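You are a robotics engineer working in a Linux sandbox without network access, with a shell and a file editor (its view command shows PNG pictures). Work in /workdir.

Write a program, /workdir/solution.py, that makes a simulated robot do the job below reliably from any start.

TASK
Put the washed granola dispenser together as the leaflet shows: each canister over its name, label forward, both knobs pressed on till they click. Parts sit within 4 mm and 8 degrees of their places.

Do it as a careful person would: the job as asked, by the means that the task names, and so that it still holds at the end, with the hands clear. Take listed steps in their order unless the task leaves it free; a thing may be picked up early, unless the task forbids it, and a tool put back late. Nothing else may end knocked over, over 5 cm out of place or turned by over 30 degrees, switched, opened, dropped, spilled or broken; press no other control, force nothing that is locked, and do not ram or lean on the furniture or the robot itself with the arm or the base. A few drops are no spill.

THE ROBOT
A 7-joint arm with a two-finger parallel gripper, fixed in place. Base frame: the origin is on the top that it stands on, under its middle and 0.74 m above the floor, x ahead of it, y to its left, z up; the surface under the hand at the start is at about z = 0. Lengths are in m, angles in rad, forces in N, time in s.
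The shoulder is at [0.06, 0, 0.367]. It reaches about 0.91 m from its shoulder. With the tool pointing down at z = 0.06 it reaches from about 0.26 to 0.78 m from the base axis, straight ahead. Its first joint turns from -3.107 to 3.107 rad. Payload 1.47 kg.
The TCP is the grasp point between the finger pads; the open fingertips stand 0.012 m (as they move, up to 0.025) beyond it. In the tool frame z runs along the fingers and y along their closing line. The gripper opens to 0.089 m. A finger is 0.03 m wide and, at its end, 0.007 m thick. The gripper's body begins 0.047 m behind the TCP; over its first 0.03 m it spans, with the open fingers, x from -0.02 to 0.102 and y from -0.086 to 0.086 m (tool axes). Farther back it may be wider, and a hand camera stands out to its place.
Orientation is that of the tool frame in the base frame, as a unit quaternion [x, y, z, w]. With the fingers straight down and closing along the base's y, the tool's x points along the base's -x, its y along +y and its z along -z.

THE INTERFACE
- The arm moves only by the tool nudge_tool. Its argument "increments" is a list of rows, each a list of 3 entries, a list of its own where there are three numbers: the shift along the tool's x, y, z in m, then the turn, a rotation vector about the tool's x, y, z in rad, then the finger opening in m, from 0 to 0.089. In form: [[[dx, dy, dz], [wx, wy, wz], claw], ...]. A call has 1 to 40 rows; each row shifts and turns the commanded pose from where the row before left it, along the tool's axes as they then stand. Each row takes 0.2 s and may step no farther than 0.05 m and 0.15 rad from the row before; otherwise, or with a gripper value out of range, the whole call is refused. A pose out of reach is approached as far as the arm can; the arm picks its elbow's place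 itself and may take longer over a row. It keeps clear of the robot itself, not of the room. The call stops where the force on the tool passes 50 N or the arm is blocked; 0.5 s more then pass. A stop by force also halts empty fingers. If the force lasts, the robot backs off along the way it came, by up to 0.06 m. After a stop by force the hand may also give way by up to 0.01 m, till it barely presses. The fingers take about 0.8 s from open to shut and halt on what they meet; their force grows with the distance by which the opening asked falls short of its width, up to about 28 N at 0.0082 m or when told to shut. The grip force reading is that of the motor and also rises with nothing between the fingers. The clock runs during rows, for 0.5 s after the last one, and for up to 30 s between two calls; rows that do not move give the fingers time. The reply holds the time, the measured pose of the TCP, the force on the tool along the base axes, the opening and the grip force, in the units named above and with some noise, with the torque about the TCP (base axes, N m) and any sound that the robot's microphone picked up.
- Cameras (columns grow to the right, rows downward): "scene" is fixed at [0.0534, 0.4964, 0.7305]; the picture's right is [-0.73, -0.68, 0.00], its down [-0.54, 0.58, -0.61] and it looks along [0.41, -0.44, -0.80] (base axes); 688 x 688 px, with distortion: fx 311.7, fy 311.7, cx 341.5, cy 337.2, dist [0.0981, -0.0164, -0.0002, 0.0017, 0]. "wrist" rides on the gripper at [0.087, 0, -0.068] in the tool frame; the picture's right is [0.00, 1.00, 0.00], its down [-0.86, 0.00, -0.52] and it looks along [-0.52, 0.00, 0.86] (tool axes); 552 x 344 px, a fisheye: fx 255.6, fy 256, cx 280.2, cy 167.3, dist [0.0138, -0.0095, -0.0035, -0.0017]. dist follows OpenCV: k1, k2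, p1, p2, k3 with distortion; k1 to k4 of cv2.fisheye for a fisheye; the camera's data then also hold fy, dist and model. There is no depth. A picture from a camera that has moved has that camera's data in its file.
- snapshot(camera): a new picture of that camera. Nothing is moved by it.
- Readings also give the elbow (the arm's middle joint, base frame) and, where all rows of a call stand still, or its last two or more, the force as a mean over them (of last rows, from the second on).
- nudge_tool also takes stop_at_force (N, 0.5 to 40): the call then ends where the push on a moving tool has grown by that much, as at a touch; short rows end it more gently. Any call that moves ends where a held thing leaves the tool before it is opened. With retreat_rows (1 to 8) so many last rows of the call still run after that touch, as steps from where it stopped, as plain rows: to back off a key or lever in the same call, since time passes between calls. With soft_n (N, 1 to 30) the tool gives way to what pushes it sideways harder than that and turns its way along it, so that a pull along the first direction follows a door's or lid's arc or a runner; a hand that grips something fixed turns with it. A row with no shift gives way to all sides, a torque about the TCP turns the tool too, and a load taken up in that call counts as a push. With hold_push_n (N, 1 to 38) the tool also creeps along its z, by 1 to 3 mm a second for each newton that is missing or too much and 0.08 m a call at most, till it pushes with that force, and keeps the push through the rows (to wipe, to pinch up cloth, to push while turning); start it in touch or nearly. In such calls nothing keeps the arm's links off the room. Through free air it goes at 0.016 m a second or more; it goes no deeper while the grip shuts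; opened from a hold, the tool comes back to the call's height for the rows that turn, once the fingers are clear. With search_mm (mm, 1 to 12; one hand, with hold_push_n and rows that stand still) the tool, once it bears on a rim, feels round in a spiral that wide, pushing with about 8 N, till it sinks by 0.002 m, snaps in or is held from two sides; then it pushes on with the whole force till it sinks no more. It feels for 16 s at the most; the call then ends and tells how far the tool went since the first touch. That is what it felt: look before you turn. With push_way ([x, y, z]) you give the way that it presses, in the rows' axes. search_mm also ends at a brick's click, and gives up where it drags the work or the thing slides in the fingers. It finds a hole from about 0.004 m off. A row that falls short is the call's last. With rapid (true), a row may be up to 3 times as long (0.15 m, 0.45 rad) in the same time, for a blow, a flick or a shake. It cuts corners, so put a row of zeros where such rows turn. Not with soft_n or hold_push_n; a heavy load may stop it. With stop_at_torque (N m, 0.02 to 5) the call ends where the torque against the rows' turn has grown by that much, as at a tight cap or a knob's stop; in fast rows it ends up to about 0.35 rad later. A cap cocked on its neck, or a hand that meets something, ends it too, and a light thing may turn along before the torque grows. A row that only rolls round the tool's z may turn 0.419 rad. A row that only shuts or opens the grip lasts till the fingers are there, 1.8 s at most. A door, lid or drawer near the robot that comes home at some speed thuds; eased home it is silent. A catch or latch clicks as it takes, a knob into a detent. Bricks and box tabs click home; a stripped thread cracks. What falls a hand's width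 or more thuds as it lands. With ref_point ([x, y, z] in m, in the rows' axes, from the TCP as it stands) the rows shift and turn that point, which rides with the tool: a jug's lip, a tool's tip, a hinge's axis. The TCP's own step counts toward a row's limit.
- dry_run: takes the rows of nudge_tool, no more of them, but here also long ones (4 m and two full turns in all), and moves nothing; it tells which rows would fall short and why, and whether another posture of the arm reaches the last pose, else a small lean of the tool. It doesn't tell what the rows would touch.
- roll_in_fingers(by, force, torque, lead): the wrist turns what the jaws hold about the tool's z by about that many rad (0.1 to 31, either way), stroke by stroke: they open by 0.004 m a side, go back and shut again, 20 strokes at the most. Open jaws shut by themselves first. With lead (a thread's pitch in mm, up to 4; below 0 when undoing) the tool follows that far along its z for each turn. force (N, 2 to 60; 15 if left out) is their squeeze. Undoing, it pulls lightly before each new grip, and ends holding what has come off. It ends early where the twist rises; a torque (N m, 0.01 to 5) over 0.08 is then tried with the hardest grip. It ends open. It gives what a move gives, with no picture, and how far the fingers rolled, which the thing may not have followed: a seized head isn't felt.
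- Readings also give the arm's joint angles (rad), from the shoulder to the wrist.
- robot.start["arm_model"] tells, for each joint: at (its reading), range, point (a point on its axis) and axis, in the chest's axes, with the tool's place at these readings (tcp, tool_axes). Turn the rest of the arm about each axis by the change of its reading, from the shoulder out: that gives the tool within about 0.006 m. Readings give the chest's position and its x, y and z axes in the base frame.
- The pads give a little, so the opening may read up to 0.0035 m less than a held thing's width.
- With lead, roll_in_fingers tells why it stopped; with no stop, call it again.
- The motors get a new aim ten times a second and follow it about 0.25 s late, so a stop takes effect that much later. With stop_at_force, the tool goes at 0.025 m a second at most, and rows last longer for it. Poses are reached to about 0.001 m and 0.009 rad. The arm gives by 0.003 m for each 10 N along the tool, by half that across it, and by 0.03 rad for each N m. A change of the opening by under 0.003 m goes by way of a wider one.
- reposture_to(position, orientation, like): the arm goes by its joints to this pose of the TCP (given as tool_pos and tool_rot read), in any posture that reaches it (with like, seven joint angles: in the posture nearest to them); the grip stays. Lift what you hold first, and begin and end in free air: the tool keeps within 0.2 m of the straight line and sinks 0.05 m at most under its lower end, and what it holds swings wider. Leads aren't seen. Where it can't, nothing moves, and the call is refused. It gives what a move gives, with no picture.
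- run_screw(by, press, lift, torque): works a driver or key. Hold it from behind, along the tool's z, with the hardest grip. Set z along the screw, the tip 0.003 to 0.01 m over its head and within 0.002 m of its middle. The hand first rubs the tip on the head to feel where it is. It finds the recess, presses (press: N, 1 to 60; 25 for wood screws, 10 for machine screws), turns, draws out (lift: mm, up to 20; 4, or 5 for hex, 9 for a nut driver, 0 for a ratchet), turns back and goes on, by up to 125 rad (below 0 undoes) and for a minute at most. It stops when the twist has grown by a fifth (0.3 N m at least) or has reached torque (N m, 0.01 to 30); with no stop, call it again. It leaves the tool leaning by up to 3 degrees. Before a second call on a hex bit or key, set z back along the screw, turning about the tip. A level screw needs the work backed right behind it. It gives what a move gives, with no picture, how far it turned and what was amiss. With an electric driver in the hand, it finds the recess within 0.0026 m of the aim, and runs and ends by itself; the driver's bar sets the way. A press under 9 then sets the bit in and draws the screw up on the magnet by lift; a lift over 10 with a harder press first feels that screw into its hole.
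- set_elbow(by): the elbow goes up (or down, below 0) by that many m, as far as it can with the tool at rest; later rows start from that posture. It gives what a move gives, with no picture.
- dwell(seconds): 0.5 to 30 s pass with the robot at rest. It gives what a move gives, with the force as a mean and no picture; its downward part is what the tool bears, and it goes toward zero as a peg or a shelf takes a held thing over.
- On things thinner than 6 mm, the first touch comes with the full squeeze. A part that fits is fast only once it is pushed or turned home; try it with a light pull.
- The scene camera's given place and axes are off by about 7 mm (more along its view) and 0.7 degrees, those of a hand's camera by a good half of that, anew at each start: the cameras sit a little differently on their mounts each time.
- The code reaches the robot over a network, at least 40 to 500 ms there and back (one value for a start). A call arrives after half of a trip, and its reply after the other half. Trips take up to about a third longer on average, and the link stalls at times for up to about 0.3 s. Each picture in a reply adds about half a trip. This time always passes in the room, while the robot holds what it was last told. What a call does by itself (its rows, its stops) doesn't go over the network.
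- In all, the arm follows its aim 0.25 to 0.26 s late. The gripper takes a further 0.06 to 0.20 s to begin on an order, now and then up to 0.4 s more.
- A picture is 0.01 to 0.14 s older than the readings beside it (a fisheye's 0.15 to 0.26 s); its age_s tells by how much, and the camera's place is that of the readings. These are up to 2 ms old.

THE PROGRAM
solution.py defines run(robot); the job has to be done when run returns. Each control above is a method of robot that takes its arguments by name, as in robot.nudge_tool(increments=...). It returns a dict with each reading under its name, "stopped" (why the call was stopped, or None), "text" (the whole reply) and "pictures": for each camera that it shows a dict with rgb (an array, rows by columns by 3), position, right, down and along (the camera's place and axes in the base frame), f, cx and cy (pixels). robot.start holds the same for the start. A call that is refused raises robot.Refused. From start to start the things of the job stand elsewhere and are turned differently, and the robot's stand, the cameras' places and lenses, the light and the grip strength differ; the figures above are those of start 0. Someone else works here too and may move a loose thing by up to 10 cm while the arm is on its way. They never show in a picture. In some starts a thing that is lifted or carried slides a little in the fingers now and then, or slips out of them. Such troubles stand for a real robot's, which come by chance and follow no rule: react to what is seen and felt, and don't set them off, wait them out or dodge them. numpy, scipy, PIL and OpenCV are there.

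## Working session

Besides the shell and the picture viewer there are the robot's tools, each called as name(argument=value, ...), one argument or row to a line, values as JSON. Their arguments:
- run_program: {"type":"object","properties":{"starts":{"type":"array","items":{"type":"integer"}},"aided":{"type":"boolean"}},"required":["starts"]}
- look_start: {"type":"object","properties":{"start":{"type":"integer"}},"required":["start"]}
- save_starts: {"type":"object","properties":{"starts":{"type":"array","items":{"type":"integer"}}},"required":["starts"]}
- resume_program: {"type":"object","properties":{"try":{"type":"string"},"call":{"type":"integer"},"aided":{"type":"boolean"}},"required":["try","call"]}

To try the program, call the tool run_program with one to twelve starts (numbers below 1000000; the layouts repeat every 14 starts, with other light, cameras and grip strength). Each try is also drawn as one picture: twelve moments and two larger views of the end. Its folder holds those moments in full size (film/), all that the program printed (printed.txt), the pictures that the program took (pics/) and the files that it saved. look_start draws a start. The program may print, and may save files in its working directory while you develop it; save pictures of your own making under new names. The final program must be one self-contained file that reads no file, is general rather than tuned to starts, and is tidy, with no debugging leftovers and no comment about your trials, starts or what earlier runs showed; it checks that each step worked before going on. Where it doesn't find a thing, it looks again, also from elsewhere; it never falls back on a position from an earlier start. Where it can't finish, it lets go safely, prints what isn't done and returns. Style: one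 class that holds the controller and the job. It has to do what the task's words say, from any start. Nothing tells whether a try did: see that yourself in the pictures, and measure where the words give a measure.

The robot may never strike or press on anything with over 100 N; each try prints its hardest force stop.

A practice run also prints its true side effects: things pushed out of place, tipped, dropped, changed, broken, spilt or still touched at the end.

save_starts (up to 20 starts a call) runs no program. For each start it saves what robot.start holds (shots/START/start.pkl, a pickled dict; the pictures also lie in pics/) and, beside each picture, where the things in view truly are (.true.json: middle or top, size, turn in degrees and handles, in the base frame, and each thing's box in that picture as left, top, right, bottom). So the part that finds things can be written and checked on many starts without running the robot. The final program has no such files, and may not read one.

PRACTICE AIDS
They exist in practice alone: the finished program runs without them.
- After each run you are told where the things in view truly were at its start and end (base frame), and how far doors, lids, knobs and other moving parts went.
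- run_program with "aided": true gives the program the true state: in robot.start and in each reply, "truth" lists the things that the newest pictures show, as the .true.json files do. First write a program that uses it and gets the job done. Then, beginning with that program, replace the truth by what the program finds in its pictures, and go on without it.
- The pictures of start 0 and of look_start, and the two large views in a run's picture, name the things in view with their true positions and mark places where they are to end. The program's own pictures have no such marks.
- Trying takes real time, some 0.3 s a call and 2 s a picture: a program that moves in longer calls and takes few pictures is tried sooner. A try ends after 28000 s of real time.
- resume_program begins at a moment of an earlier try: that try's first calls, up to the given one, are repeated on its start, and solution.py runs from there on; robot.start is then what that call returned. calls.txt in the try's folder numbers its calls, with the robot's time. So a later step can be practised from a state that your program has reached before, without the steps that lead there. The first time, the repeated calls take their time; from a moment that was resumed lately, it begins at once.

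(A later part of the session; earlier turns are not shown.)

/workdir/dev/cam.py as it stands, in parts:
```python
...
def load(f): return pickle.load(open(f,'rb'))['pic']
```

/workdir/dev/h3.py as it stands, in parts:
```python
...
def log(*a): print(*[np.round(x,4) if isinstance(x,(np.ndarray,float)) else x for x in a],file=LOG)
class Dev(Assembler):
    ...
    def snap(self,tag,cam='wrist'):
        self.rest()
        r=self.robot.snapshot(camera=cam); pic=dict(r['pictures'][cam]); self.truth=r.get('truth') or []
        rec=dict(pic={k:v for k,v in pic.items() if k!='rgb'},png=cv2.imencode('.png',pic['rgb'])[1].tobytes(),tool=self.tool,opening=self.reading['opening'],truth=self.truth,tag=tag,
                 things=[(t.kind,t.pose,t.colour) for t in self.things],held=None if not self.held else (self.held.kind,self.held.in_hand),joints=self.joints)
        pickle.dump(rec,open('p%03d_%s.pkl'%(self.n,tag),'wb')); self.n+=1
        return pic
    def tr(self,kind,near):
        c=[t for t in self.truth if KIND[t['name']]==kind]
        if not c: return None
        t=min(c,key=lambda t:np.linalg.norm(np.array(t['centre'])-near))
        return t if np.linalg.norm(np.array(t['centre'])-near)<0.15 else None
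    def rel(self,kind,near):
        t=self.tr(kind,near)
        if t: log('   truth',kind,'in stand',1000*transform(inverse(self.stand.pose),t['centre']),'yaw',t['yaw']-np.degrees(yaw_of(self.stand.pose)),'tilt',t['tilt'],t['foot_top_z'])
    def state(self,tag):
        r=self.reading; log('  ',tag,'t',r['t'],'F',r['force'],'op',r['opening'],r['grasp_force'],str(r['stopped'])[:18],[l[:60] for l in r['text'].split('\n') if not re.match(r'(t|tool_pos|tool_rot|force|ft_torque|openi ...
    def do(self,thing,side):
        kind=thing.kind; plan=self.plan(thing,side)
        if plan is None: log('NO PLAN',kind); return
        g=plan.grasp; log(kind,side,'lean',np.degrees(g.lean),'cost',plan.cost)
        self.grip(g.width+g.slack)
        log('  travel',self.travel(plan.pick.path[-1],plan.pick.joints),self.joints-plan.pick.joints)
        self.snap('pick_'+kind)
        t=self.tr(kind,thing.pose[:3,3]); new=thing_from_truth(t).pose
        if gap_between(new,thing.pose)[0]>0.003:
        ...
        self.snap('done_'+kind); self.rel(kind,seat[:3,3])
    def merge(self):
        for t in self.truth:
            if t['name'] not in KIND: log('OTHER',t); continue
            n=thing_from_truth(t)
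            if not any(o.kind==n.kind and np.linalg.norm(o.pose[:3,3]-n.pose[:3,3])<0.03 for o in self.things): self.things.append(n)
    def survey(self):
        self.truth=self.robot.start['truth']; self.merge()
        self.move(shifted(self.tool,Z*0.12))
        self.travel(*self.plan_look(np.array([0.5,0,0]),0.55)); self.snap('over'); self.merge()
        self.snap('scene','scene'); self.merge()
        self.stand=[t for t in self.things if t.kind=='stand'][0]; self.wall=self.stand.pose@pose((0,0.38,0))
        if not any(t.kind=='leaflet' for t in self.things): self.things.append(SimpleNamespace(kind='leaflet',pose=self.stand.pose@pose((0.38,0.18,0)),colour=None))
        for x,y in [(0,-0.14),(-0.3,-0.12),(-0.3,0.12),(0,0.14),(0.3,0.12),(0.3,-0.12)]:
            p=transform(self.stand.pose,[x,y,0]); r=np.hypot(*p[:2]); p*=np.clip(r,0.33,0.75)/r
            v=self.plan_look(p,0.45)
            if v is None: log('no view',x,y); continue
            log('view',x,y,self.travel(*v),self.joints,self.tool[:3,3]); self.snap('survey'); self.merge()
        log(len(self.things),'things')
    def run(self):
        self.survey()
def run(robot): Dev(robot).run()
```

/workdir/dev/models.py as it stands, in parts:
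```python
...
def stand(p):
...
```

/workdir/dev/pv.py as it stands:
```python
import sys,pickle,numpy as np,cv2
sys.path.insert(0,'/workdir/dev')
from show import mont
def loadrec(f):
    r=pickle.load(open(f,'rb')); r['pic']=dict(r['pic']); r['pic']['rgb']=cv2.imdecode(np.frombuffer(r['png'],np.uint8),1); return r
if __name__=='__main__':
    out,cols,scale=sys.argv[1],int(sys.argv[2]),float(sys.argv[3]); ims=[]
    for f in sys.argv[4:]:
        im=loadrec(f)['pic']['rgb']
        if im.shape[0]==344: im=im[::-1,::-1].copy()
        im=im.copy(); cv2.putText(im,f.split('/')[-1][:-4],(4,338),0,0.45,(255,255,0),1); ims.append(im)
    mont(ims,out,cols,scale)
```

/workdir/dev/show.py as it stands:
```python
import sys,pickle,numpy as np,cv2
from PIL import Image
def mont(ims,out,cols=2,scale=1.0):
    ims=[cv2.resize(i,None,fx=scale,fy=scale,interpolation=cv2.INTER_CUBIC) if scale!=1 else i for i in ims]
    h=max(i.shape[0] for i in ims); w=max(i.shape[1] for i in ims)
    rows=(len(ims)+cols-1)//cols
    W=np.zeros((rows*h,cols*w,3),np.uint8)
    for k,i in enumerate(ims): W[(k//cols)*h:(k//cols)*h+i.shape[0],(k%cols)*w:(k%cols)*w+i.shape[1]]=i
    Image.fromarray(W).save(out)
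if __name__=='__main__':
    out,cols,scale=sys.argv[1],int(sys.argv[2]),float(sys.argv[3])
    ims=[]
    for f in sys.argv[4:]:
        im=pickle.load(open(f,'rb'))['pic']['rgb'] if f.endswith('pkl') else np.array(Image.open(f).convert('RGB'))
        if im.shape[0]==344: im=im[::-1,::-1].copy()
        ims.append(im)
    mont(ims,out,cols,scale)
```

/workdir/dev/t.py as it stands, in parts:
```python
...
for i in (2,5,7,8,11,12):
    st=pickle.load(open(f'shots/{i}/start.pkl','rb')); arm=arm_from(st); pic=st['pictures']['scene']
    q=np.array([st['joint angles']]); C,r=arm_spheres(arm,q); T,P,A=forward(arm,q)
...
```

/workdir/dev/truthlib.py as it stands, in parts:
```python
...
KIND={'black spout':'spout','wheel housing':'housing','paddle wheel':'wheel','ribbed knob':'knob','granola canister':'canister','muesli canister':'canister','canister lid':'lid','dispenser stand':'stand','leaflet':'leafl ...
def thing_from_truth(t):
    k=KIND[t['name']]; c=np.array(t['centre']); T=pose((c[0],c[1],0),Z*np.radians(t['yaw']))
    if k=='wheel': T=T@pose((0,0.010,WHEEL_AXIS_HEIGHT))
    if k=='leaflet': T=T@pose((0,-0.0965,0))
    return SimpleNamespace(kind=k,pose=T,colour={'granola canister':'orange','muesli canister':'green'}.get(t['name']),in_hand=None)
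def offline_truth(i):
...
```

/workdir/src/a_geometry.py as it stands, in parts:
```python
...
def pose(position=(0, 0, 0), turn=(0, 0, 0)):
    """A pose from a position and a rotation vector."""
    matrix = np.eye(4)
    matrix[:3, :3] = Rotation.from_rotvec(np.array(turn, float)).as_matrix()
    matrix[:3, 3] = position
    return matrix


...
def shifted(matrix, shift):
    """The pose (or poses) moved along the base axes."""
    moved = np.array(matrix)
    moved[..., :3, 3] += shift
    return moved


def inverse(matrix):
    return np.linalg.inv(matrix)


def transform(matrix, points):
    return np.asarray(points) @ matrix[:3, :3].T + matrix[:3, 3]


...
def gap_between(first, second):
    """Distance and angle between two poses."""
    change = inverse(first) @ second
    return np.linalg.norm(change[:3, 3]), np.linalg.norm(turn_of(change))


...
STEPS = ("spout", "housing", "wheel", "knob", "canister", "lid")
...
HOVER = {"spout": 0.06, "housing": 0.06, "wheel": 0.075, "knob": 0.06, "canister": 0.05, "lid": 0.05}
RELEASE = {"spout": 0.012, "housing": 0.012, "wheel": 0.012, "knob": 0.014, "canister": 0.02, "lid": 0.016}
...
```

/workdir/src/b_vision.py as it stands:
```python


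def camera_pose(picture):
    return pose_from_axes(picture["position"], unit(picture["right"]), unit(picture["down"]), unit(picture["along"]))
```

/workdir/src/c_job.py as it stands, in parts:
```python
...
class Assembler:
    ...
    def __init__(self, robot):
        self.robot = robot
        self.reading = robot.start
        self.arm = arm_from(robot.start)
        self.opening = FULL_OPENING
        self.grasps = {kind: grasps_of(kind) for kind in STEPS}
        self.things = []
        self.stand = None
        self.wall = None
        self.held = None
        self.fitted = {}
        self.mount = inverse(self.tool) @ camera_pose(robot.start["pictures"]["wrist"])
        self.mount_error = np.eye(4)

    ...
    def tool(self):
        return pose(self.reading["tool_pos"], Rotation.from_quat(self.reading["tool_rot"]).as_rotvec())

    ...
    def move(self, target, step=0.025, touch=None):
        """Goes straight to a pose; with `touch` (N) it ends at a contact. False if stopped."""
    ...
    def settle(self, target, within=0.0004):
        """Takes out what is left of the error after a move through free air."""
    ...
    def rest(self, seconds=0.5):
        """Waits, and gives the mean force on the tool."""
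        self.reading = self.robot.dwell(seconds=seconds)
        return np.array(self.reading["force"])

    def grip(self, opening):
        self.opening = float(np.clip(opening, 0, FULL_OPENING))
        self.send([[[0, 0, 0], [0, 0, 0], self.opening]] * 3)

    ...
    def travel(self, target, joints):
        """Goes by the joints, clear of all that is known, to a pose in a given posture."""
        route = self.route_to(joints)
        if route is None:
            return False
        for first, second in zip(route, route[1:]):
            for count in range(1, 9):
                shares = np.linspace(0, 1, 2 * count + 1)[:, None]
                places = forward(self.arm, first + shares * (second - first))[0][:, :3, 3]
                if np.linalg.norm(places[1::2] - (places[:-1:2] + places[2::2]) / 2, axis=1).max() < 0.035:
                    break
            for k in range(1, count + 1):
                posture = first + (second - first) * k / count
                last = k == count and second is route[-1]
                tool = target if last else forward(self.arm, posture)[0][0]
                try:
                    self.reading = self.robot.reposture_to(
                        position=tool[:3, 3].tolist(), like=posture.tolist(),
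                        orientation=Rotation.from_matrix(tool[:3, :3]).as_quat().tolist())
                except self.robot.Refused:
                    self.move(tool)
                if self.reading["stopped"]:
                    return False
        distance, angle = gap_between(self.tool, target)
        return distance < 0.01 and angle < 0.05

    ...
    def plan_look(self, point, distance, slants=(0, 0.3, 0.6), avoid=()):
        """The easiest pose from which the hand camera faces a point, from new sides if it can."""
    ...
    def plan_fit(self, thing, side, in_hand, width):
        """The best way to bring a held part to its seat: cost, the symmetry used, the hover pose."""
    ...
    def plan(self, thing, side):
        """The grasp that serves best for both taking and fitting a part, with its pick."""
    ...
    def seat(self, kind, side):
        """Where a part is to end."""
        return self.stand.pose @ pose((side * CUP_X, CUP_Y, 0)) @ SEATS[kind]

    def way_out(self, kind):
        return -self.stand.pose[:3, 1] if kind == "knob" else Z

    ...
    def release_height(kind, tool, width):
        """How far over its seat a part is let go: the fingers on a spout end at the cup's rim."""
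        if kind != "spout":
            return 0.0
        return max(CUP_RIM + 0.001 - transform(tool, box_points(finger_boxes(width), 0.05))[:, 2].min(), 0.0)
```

run_program(
  starts=[14,15,16,17,18,19,20],
  aided=true,
)

```text
start 14: the program ran to its end; ended at 28 s after 25 calls; force stops 0; side effects: none; picture: runs/011_start14/film.png
truly, at the start (base frame, m): black spout middle [0.553, 0.07, 0.019], turned -20.0 degrees; wheel housing middle [0.645, -0.355, 0.025], turned -48.0 degrees; paddle wheel middle [0.687, 0.029, 0.02], turned -159.0 degrees; granola canister middle [0.805, -0.269, 0.068], turned -82.0 degrees; canister lid middle [0.826, -0.099, 0.016], turned -86.0 degrees; black spout middle [0.444, 0.057, 0.019], turned -126.0 degrees; wheel housing middle [0.5, -0.249, 0.025], turned -91.0 degrees; paddle wheel middle [0.342, 0.068, 0.02], turned -157.0 degrees; muesli canister middle [0.319, -0.198, 0.068], turned 172.0 degrees; canister lid middle [0.162, -0.19, 0.016], turned 41.0 degrees; ribbed knob middle [0.766, 0.101, 0.011], turned 111.0 degrees; ribbed knob middle [0.216, 0.111, 0.011], turned -124.0 degrees; dispenser stand middle [0.55, -0.121, 0.08], turned -180.0 degrees; leaflet middle [0.142, -0.395, 0.133], turned -174.0 degrees
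truly, at the end (base frame, m): black spout middle [0.553, 0.07, 0.019], turned -20.0 degrees; wheel housing middle [0.645, -0.355, 0.025], turned -48.0 degrees; paddle wheel middle [0.687, 0.029, 0.02], turned -159.0 degrees; granola canister middle [0.805, -0.269, 0.068], turned -82.0 degrees; canister lid middle [0.826, -0.099, 0.016], turned -86.0 degrees; black spout middle [0.444, 0.057, 0.019], turned -126.0 degrees; wheel housing middle [0.5, -0.249, 0.025], turned -91.0 degrees; paddle wheel middle [0.342, 0.068, 0.02], turned -157.0 degrees; muesli canister middle [0.319, -0.198, 0.068], turned 172.0 degrees; canister lid middle [0.162, -0.19, 0.016], turned 41.0 degrees; ribbed knob middle [0.766, 0.101, 0.011], turned 111.0 degrees; ribbed knob middle [0.216, 0.111, 0.011], turned -124.0 degrees; dispenser stand middle [0.55, -0.121, 0.08], turned -180.0 degrees

start 15: the program ran to its end; ended at 33 s after 27 calls; force stops 0; side effects: none; picture: runs/011_start15/film.png
truly, at the start (base frame, m): black spout middle [0.036, -0.455, 0.019], turned -157.0 degrees; wheel housing middle [0.028, -0.243, 0.025], turned -32.0 degrees; paddle wheel middle [0.003, -0.35, 0.02], turned -45.0 degrees; granola canister middle [0.271, -0.138, 0.068], turned -113.0 degrees; canister lid middle [0.124, -0.192, 0.016], turned -43.0 degrees; black spout middle [0.185, -0.529, 0.019], turned 108.0 degrees; wheel housing middle [0.407, -0.637, 0.025], turned 13.0 degrees; paddle wheel middle [0.249, -0.587, 0.02], turned -41.0 degrees; muesli canister middle [0.463, -0.499, 0.068], turned -21.0 degrees; canister lid middle [0.61, -0.63, 0.016], turned -142.0 degrees; ribbed knob middle [-0.083, -0.199, 0.011], turned 113.0 degrees; ribbed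 knob middle [0.258, -0.679, 0.011], turned 178.0 degrees; dispenser stand middle [0.263, -0.374, 0.08], turned -45.0 degrees
truly, at the end (base frame, m): black spout middle [0.036, -0.455, 0.019], turned -157.0 degrees; wheel housing middle [0.028, -0.243, 0.025], turned -32.0 degrees; paddle wheel middle [0.003, -0.35, 0.02], turned -45.0 degrees; granola canister middle [0.271, -0.138, 0.068], turned -113.0 degrees; canister lid middle [0.124, -0.192, 0.016], turned -43.0 degrees; black spout middle [0.185, -0.529, 0.019], turned 108.0 degrees; wheel housing middle [0.407, -0.637, 0.025], turned 13.0 degrees; paddle wheel middle [0.249, -0.587, 0.02], turned -41.0 degrees; muesli canister middle [0.463, -0.499, 0.068], turned -21.0 degrees; canister lid middle [0.61, -0.63, 0.016], turned -142.0 degrees; ribbed knob middle [-0.083, -0.199, 0.011], turned 113.0 degrees; ribbed knob middle [0.258, -0.679, 0.011], turned 178.0 degrees; dispenser stand middle [0.263, -0.374, 0.08], turned -45.0 degrees

start 16: the program ran to its end; ended at 30 s after 24 calls; force stops 0; side effects: none; picture: runs/011_start16/film.png
truly, at the start (base frame, m): black spout middle [0.475, 0.02, 0.019], turned 137.0 degrees; wheel housing middle [0.696, -0.233, 0.025], turned -82.0 degrees; paddle wheel middle [0.72, -0.026, 0.02], turned 172.0 degrees; granola canister middle [0.704, -0.4, 0.068], turned 134.0 degrees; canister lid middle [0.825, -0.157, 0.016], turned -145.0 degrees; black spout middle [0.631, -0.03, 0.019], turned -57.0 degrees; wheel housing middle [0.081, -0.176, 0.025], turned 5.0 degrees; paddle wheel middle [0.38, -0.004, 0.02], turned 179.0 degrees; muesli canister middle [0.264, -0.251, 0.068], turned 180.0 degrees; canister lid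 middle [0.203, -0.121, 0.016], turned -91.0 degrees; ribbed knob middle [0.551, -0.045, 0.011], turned 90.0 degrees; ribbed knob middle [0.191, -0.009, 0.011], turned -131.0 degrees; dispenser stand middle [0.5, -0.171, 0.08], turned -180.0 degrees
truly, at the end (base frame, m): black spout middle [0.475, 0.02, 0.019], turned 137.0 degrees; wheel housing middle [0.696, -0.233, 0.025], turned -82.0 degrees; paddle wheel middle [0.72, -0.026, 0.02], turned 172.0 degrees; granola canister middle [0.704, -0.4, 0.068], turned 134.0 degrees; canister lid middle [0.825, -0.157, 0.016], turned -145.0 degrees; black spout middle [0.631, -0.03, 0.019], turned -57.0 degrees; wheel housing middle [0.081, -0.176, 0.025], turned 5.0 degrees; paddle wheel middle [0.38, -0.004, 0.02], turned 179.0 degrees; muesli canister middle [0.264, -0.251, 0.068], turned 180.0 degrees; canister lid middle [0.203, -0.121, 0.016], turned -91.0 degrees; ribbed knob middle [0.551, -0.045, 0.011], turned 90.0 degrees; ribbed knob middle [0.191, -0.009, 0.011], turned -131.0 degrees; dispenser stand middle [0.5, -0.171, 0.08], turned -180.0 degrees

start 17: the program ran to its end; ended at 31 s after 27 calls; force stops 0; side effects: none; picture: runs/011_start17/film.png
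truly, at the start (base frame, m): black spout middle [0.616, -0.097, 0.019], turned -113.0 degrees; wheel housing middle [0.369, -0.118, 0.025], turned -10.0 degrees; paddle wheel middle [0.279, -0.074, 0.02], turned 0.0 degrees; granola canister middle [0.375, 0.235, 0.068], turned -7.0 degrees; canister lid middle [0.237, 0.08, 0.016], turned 18.0 degrees; black spout middle [0.622, 0.204, 0.019], turned 119.0 degrees; wheel housing middle [0.483, -0.055, 0.025], turned 7.0 degrees; paddle wheel middle [0.695, -0.045, 0.02], turned -1.0 degrees; muesli canister middle [0.779, 0.152, 0.068], turned -10.0 degrees; canister lid middle [0.861, -0.084, 0.016], turned 140.0 degrees; ribbed knob middle [0.503, -0.136, 0.011], turned -93.0 degrees; ribbed knob middle [0.707, 0.043, 0.011], turned 165.0 degrees; dispenser stand middle [0.5, 0.071, 0.08], turned 0.0 degrees
truly, at the end (base frame, m): black spout middle [0.616, -0.097, 0.019], turned -113.0 degrees; wheel housing middle [0.369, -0.118, 0.025], turned -10.0 degrees; paddle wheel middle [0.279, -0.074, 0.02], turned 0.0 degrees; granola canister middle [0.375, 0.235, 0.068], turned -7.0 degrees; canister lid middle [0.237, 0.08, 0.016], turned 18.0 degrees; black spout middle [0.622, 0.204, 0.019], turned 119.0 degrees; wheel housing middle [0.483, -0.055, 0.025], turned 7.0 degrees; paddle wheel middle [0.695, -0.045, 0.02], turned -1.0 degrees; muesli canister middle [0.779, 0.152, 0.068], turned -10.0 degrees; canister lid middle [0.861, -0.084, 0.016], turned 140.0 degrees; ribbed knob middle [0.503, -0.136, 0.011], turned -93.0 degrees; ribbed knob middle [0.707, 0.043, 0.011], turned 165.0 degrees; dispenser stand middle [0.5, 0.071, 0.08], turned 0.0 degrees

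start 18: the program ran to its end; ended at 32 s after 26 calls; force stops 0; side effects: none; picture: runs/011_start18/film.png
truly, at the start (base frame, m): black spout middle [0.494, -0.277, 0.019], turned 1.0 degrees; wheel housing middle [0.187, -0.136, 0.025], turned 12.0 degrees; paddle wheel middle [0.316, -0.289, 0.02], turned -3.0 degrees; granola canister middle [0.321, 0.022, 0.068], turned -91.0 degrees; canister lid middle [0.064, -0.251, 0.016], turned 27.0 degrees; black spout middle [0.789, -0.229, 0.019], turned -116.0 degrees; wheel housing middle [0.504, 0.042, 0.025], turned -35.0 degrees; paddle wheel middle [0.649, -0.277, 0.02], turned 11.0 degrees; muesli canister middle [0.648, -0.044, 0.068], turned 138.0 degrees; canister lid middle [0.86, -0.097, 0.016], turned 12.0 degrees; ribbed knob middle [0.248, -0.285, 0.011], turned 141.0 degrees; ribbed knob middle [0.416, -0.274, 0.011], turned 138.0 degrees; dispenser stand middle [0.4, -0.129, 0.08], turned 0.0 degrees
truly, at the end (base frame, m): black spout middle [0.494, -0.277, 0.019], turned 1.0 degrees; wheel housing middle [0.187, -0.136, 0.025], turned 12.0 degrees; paddle wheel middle [0.316, -0.289, 0.02], turned -3.0 degrees; granola canister middle [0.321, 0.022, 0.068], turned -91.0 degrees; canister lid middle [0.064, -0.251, 0.016], turned 27.0 degrees; black spout middle [0.789, -0.229, 0.019], turned -116.0 degrees; wheel housing middle [0.504, 0.042, 0.025], turned -35.0 degrees; paddle wheel middle [0.649, -0.277, 0.02], turned 11.0 degrees; muesli canister middle [0.648, -0.044, 0.068], turned 138.0 degrees; canister lid middle [0.86, -0.097, 0.016], turned 12.0 degrees; ribbed knob middle [0.248, -0.285, 0.011], turned 141.0 degrees; ribbed knob middle [0.416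, -0.274, 0.011], turned 138.0 degrees; dispenser stand middle [0.4, -0.129, 0.08], turned 0.0 degrees

start 19: the program ran to its end; ended at 35 s after 27 calls; force stops 0; side effects: none; picture: runs/011_start19/film.png
truly, at the start (base frame, m): black spout middle [0.481, 0.018, 0.019], turned -75.0 degrees; wheel housing middle [0.617, -0.073, 0.025], turned 76.0 degrees; paddle wheel middle [0.563, 0.06, 0.02], turned 175.0 degrees; granola canister middle [0.62, -0.33, 0.068], turned -159.0 degrees; canister lid middle [0.77, -0.122, 0.016], turned 157.0 degrees; black spout middle [0.177, -0.128, 0.019], turned 71.0 degrees; wheel housing middle [0.181, -0.259, 0.025], turned 69.0 degrees; paddle wheel middle [0.238, 0.022, 0.02], turned -146.0 degrees; muesli canister middle [0.414, -0.326, 0.068], turned -8.0 degrees; canister lid middle [0.031, -0.231, 0.016], turned -23.0 degrees; ribbed knob middle [0.388, 0.054, 0.011], turned 133.0 degrees; ribbed knob middle [0.164, -0.015, 0.011], turned -177.0 degrees; dispenser stand middle [0.4, -0.171, 0.08], turned -180.0 degrees
truly, at the end (base frame, m): black spout middle [0.481, 0.018, 0.019], turned -75.0 degrees; wheel housing middle [0.617, -0.073, 0.025], turned 76.0 degrees; paddle wheel middle [0.563, 0.06, 0.02], turned 175.0 degrees; granola canister middle [0.62, -0.33, 0.068], turned -159.0 degrees; canister lid middle [0.77, -0.122, 0.016], turned 157.0 degrees; black spout middle [0.177, -0.128, 0.019], turned 71.0 degrees; wheel housing middle [0.181, -0.259, 0.025], turned 69.0 degrees; paddle wheel middle [0.238, 0.022, 0.02], turned -146.0 degrees; muesli canister middle [0.414, -0.326, 0.068], turned -8.0 degrees; canister lid middle [0.031, -0.231, 0.016], turned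 -23.0 degrees; ribbed knob middle [0.388, 0.054, 0.011], turned 133.0 degrees; ribbed knob middle [0.164, -0.015, 0.011], turned -177.0 degrees; dispenser stand middle [0.4, -0.171, 0.08], turned -180.0 degrees

start 20: the program ran to its end; ended at 33 s after 26 calls; force stops 0; side effects: none; picture: runs/011_start20/film.png
truly, at the start (base frame, m): black spout middle [0.454, 0.081, 0.019], turned 147.0 degrees; wheel housing middle [0.142, 0.244, 0.025], turned 149.0 degrees; paddle wheel middle [0.38, 0.0, 0.02], turned 27.0 degrees; granola canister middle [0.174, 0.393, 0.068], turned -63.0 degrees; canister lid middle [0.199, -0.077, 0.016], turned 68.0 degrees; black spout middle [0.567, 0.154, 0.019], turned -64.0 degrees; wheel housing middle [0.577, 0.4, 0.025], turned -131.0 degrees; paddle wheel middle [0.651, 0.289, 0.02], turned 26.0 degrees; muesli canister middle [0.507, 0.489, 0.068], turned 36.0 degrees; canister lid middle [0.72, 0.421, 0.016], turned -25.0 degrees; ribbed knob middle [0.32, -0.133, 0.011], turned -169.0 degrees; ribbed knob middle [0.567, 0.595, 0.011], turned 121.0 degrees; dispenser stand middle [0.374, 0.263, 0.08], turned 45.0 degrees
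truly, at the end (base frame, m): black spout middle [0.454, 0.081, 0.019], turned 147.0 degrees; wheel housing middle [0.142, 0.244, 0.025], turned 149.0 degrees; paddle wheel middle [0.38, 0.0, 0.02], turned 27.0 degrees; granola canister middle [0.174, 0.393, 0.068], turned -63.0 degrees; canister lid middle [0.199, -0.077, 0.016], turned 68.0 degrees; black spout middle [0.567, 0.154, 0.019], turned -64.0 degrees; wheel housing middle [0.577, 0.4, 0.025], turned -131.0 degrees; paddle wheel middle [0.651, 0.289, 0.02], turned 26.0 degrees; muesli canister middle [0.507, 0.489, 0.068], turned 36.0 degrees; canister lid middle [0.72, 0.421, 0.016], turned -25.0 degrees; ribbed knob middle [0.32, -0.133, 0.011], turned -169.0 degrees; ribbed knob middle [0.567, 0.595, 0.011], turned 121.0 degrees; dispenser stand middle [0.374, 0.263, 0.08], turned 45.0 degrees
```

```bash
cd /workdir; cat runs/011_start15/log.txt; python dev/pv.py v/a.png 3 1 runs/011_start15/p000* runs/011_start15/p00[2-6]* runs/011_start18/p00[0,2-6]*
```

```text
view 0 -0.14 True [-1.066  0.258  0.012  1.695 -0.471  1.491  2.204] [ 0.2033 -0.4721  0.3465]
view -0.3 -0.12 True [-1.477 -0.068 -0.061  2.073 -0.368  1.553  2.475] [-0.0168 -0.3549  0.3472]
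view -0.3 0.12 True [-0.428 -0.127  0.04   2.121 -0.199  1.653  2.786] [ 0.3263 -0.1628  0.3463]
view 0 0.14 True [-0.49   0.269 -0.038  1.649 -0.257  1.703  2.637] [ 0.4012 -0.2742  0.3467]
view 0.3 0.12 True [-0.653  0.48   0.033  1.477 -0.571  0.927  1.234] [ 0.5592 -0.4602  0.3471]
view 0.3 -0.12 True [-0.998  0.421 -0.038  1.607 -0.408  0.681  0.803] [ 0.377  -0.6085  0.347 ]
14 things
```

View /workdir/v/a.png

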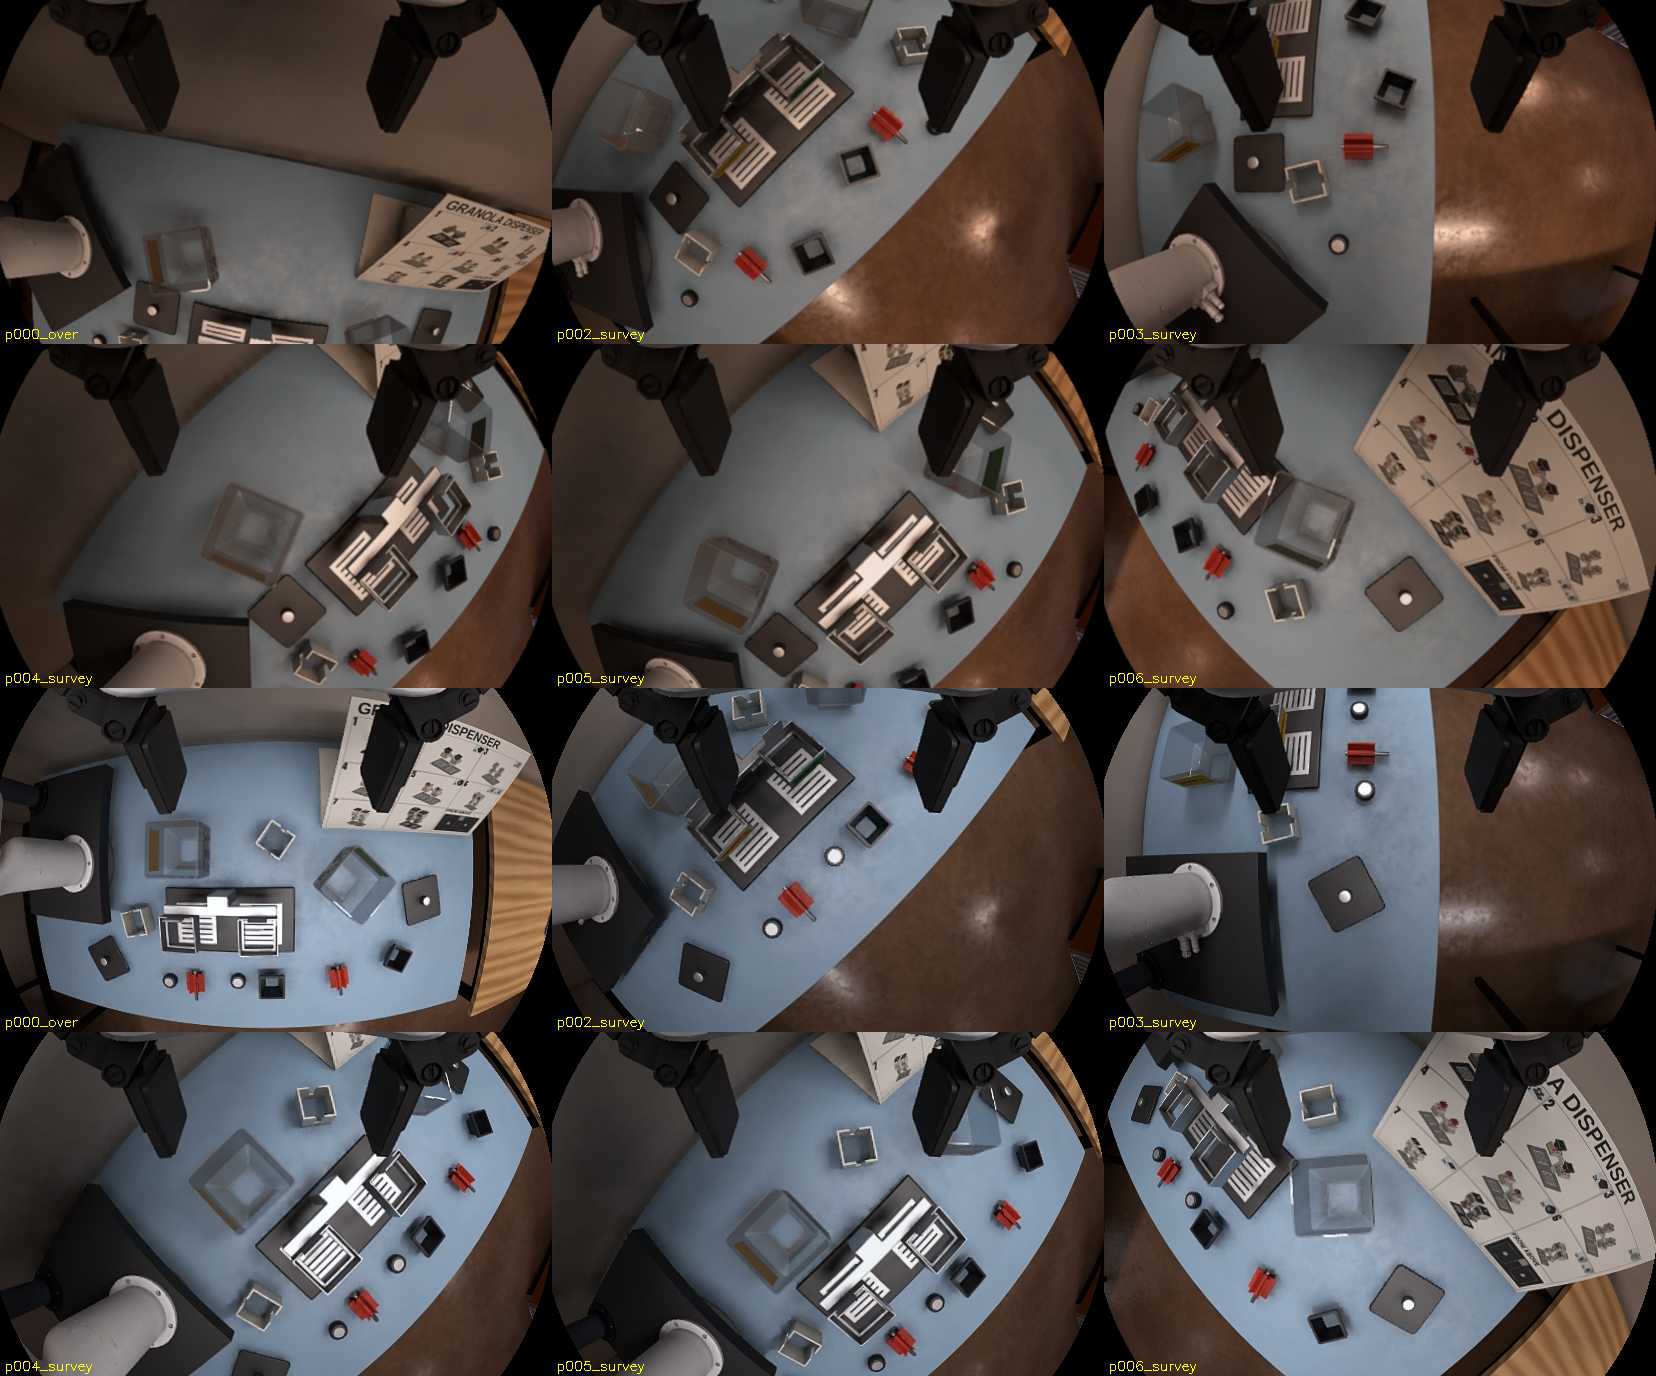

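```bash
cd /workdir; python - <<'E'
import pickle,numpy as np,sys
sys.path.insert(0,'.')
from solution import *
for i in range(14):
    s=pickle.load(open(f'shots/{i}/start.pkl','rb')); th=offline_truth(i); st=[t for t in th if t.kind=='stand'][0]
    print(i,s['tool_pos'],np.round(s['tool_rot'],2),np.round(transform(inverse(st.pose),s['tool_pos']),2),np.round(transform(inverse(st.pose),[0,0,0]),2), np.round(transform(inverse(st.pose),s['pictures']['scene']['position']),2))
h=open('dev/h3.py').read()
a=h.index('    def do(self'); b=h.index('    def merge(')
h=h[:a]+'''    def lost(self,tag):
        if self.reading['opening']>0.001 and 'left the tool' not in str(self.reading['stopped']): return False
        log('LOST',tag,self.held.kind,'t',self.reading['t'],'tool',self.tool[:3,3],self.reading['text'][-300:])
        thing=self.held; self.held=None; at=self.tool[:3,3].copy(); self.snap('lost'); self.rest(2); self.snap('lost','scene'); self.grip(0.089)
        self.move(shifted(self.tool,Z*0.05)); at[2]=0
        v=self.plan_look(at,0.42)
        if v: self.travel(*v); self.snap('lost')
        for t in self.truth:
            if KIND[t['name']]==thing.kind: log('   lies',t['centre'],t['yaw'],t['tilt'],t['foot_top_z'])
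        self.things=[t for t in self.things if t is not thing]; self.merge()
        return True
    def slide(self,tag):
        P=self.tool@self.held.in_hand; c=transform(P,CENTRE[self.held.kind]); t=self.tr(self.held.kind,c)
        if t: log('  ',tag,'t',self.reading['t'],'off(tool)',np.round(1000*(np.array(t['centre'])-c)@self.tool[:3,:3],1),'tilt',t['tilt'],'op',self.reading['opening'])
        return np.array(t['centre'])-c if t else np.zeros(3)
    def do(self,thing,side):
        kind=thing.kind; plan=self.plan(thing,side)
        if plan is None: log('NO PLAN',kind); return
        g=plan.grasp; log(kind,side,'lean',np.degrees(g.lean),'cost',plan.cost)
        self.grip(g.width+g.slack)
        if not self.travel(plan.pick.path[-1],plan.pick.joints): log('  travel failed',self.reading['stopped'])
        self.snap('pick_'+kind)
        t=self.tr(kind,thing.pose[:3,3]); new=thing_from_truth(t).pose
        if gap_between(new,thing.pose)[0]>0.003:
            log('MOVED',gap_between(new,thing.pose)); thing.pose=new; return self.do(thing,side)
        path=plan.pick.path
        self.move(path[2]); self.move(path[0],step=0.004,touch=4); self.settle(path[0],0.0007)
        self.snap('near_'+kind)
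        t=self.tr(kind,thing.pose[:3,3]); new=thing_from_truth(t).pose
        if gap_between(new,thing.pose)[0]>0.003:
            log('MOVED late',gap_between(new,thing.pose)); thing.pose=new; self.move(path[1]); self.move(path[-1]); return self.do(thing,side)
        self.grip(0); self.state('gripped')
        thing.in_hand=inverse(g.tool); self.held=thing
        if self.lost('grip'): return
        self.move(path[1],step=0.005)
        if self.lost('lift1'): return
        self.move(path[-1])
        if self.lost('lift2'): return
        self.snap('held_'+kind); self.slide('held')
        fit=self.plan_fit(thing,side,thing.in_hand,g.width)
        if not self.travel(fit.hover,fit.joints): log('  travel failed',self.reading['stopped'])
        if self.lost('travel'): return
        self.snap('hover_'+kind); seat=self.seat(kind,side); off=self.slide('hover')
        if np.linalg.norm(off)>0.0025: thing.in_hand=inverse(self.tool)@shifted(self.tool@thing.in_hand,off)
        tool=seat@fit.spin@inverse(thing.in_hand); way=self.way_out(kind)
        tool=shifted(tool,way*self.release_height(kind,tool,g.width))
        entry={'spout':0.008,'housing':0.016,'wheel':0.05,'knob':0.022,'canister':0.017,'lid':0.013}[kind]
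        self.move(shifted(tool,way*entry),step=0.01); self.settle(shifted(tool,way*entry))
        if self.lost('entry'): return
        self.snap('entry_'+kind); self.slide('entry')
        self.move(shifted(tool,-way*(0 if kind=='spout' else 0.004)),step=0.0015,touch=3); self.state('down')
        log('   above seat',1000*(self.tool-tool)[:3,3]@self.stand.pose[:3,:3])
        if self.lost('down'): return
        self.snap('down_'+kind)
        self.grip(g.width+RELEASE[kind]); self.held=None
        thing.pose=seat@fit.spin
        self.move(shifted(self.tool,way*0.03),step=0.008); self.move(shifted(tool,way*HOVER[kind]))
        self.snap('done_'+kind); self.rel(kind,seat[:3,3]); self.fitted[kind,side]=thing
'''+h[b:]
h=h.replace("self.travel(*self.plan_look(np.array([0.5,0,0]),0.55))","self.travel(*self.plan_look(self.tool[:3,3]*[1,1,0],0.55))")
h=h.replace('''        self.survey()
def run''','''        self.survey()
        for kind in STEPS:
            parts=sorted([t for t in self.things if t.kind==kind],key=lambda t:(t.colour=='green',(inverse(self.stand.pose)@t.pose)[0,3]))
            for side,t in zip((-1,1),parts):
                if kind=='spout' or ({'housing':'spout','wheel':'housing','knob':'wheel','canister':'housing','lid':'canister'}[kind],side) in self.fitted: self.do(t,side)
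CENTRE=dict(spout=[0,0,.019],housing=[0,0,.025],wheel=[0,-.01,0],knob=[0,0,.0105],canister=[0,0,.0675],lid=[0,0,.0155])
def run''')
open('dev/h4.py','w').write(h)
E
cat src/a_geometry.py src/b_vision.py src/c_job.py dev/truthlib.py dev/h4.py > solution.py; python -c "import solution"
```

```text
0 [0.4584, 0.064, 0.289] [0. 1. 0. 0.] [ 0.09 -0.18  0.29] [ 0.55 -0.12  0.  ] [ 0.5  -0.62  0.73]
1 [0.1965, -0.3487, 0.2724] [0. 1. 0. 0.] [-0.06 -0.03  0.27] [-0.45  0.08  0.  ] [ 0.04 -0.34  0.57]
2 [0.2164, -0.4332, 0.3778] [-0.  1.  0.  0.] [0.28 0.26 0.38] [ 0.5  -0.17  0.  ] [ 0.1  -0.66  0.73]
3 [0.4127, 0.2098, 0.3563] [0. 1. 0. 0.] [-0.09  0.14  0.36] [-0.5  -0.07  0.  ] [-0.1  -0.57  0.73]
4 [0.4592, 0.0571, 0.2895] [0. 1. 0. 0.] [0.06 0.19 0.29] [-0.4   0.13  0.  ] [-0.18 -0.37  0.73]
5 [0.4576, -0.0718, 0.3088] [-0.  1.  0.  0.] [-0.06 -0.1   0.31] [ 0.4  -0.17  0.  ] [ 0.18 -0.81  0.73]
6 [0.4626, 0.0021, 0.3003] [0. 1. 0. 0.] [-0.12 -0.25  0.3 ] [-0.45  0.08  0.  ] [0.18 0.15 0.73]
7 [0.2661, -0.3754, 0.3725] [-0.  1.  0.  0.] [0.23 0.2  0.37] [ 0.5  -0.17  0.  ] [ 0.1  -0.66  0.73]
8 [0.3583, -0.2055, 0.2941] [0. 1. 0. 0.] [-0.   -0.06  0.29] [-0.4  -0.17  0.  ] [ 0.1  -0.59  0.73]
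9 [0.4601, 0.0504, 0.3499] [0. 1. 0. 0.] [ 0.01 -0.07  0.35] [-0.45 -0.12  0.  ] [-0.05 -0.61  0.73]
10 [0.3943, 0.1945, 0.3034] [0. 1. 0. 0.] [-0.11  0.12  0.3 ] [-0.5  -0.07  0.  ] [-0.1  -0.72  0.73]
11 [0.5078, -0.1654, 0.2805] [0. 1. 0. 0.] [ 0.11 -0.34  0.28] [-0.4  -0.17  0.  ] [ 0.   -0.81  0.73]
12 [0.4996, -0.1889, 0.2825] [0. 1. 0. 0.] [ 0.1  -0.36  0.28] [-0.4  -0.17  0.  ] [ 0.   -0.81  0.57]
13 [0.3852, 0.0877, 0.37] [0. 1. 0. 0.] [-0.11  0.02  0.37] [-0.5  -0.07  0.  ] [-0.1  -0.57  0.73]
```

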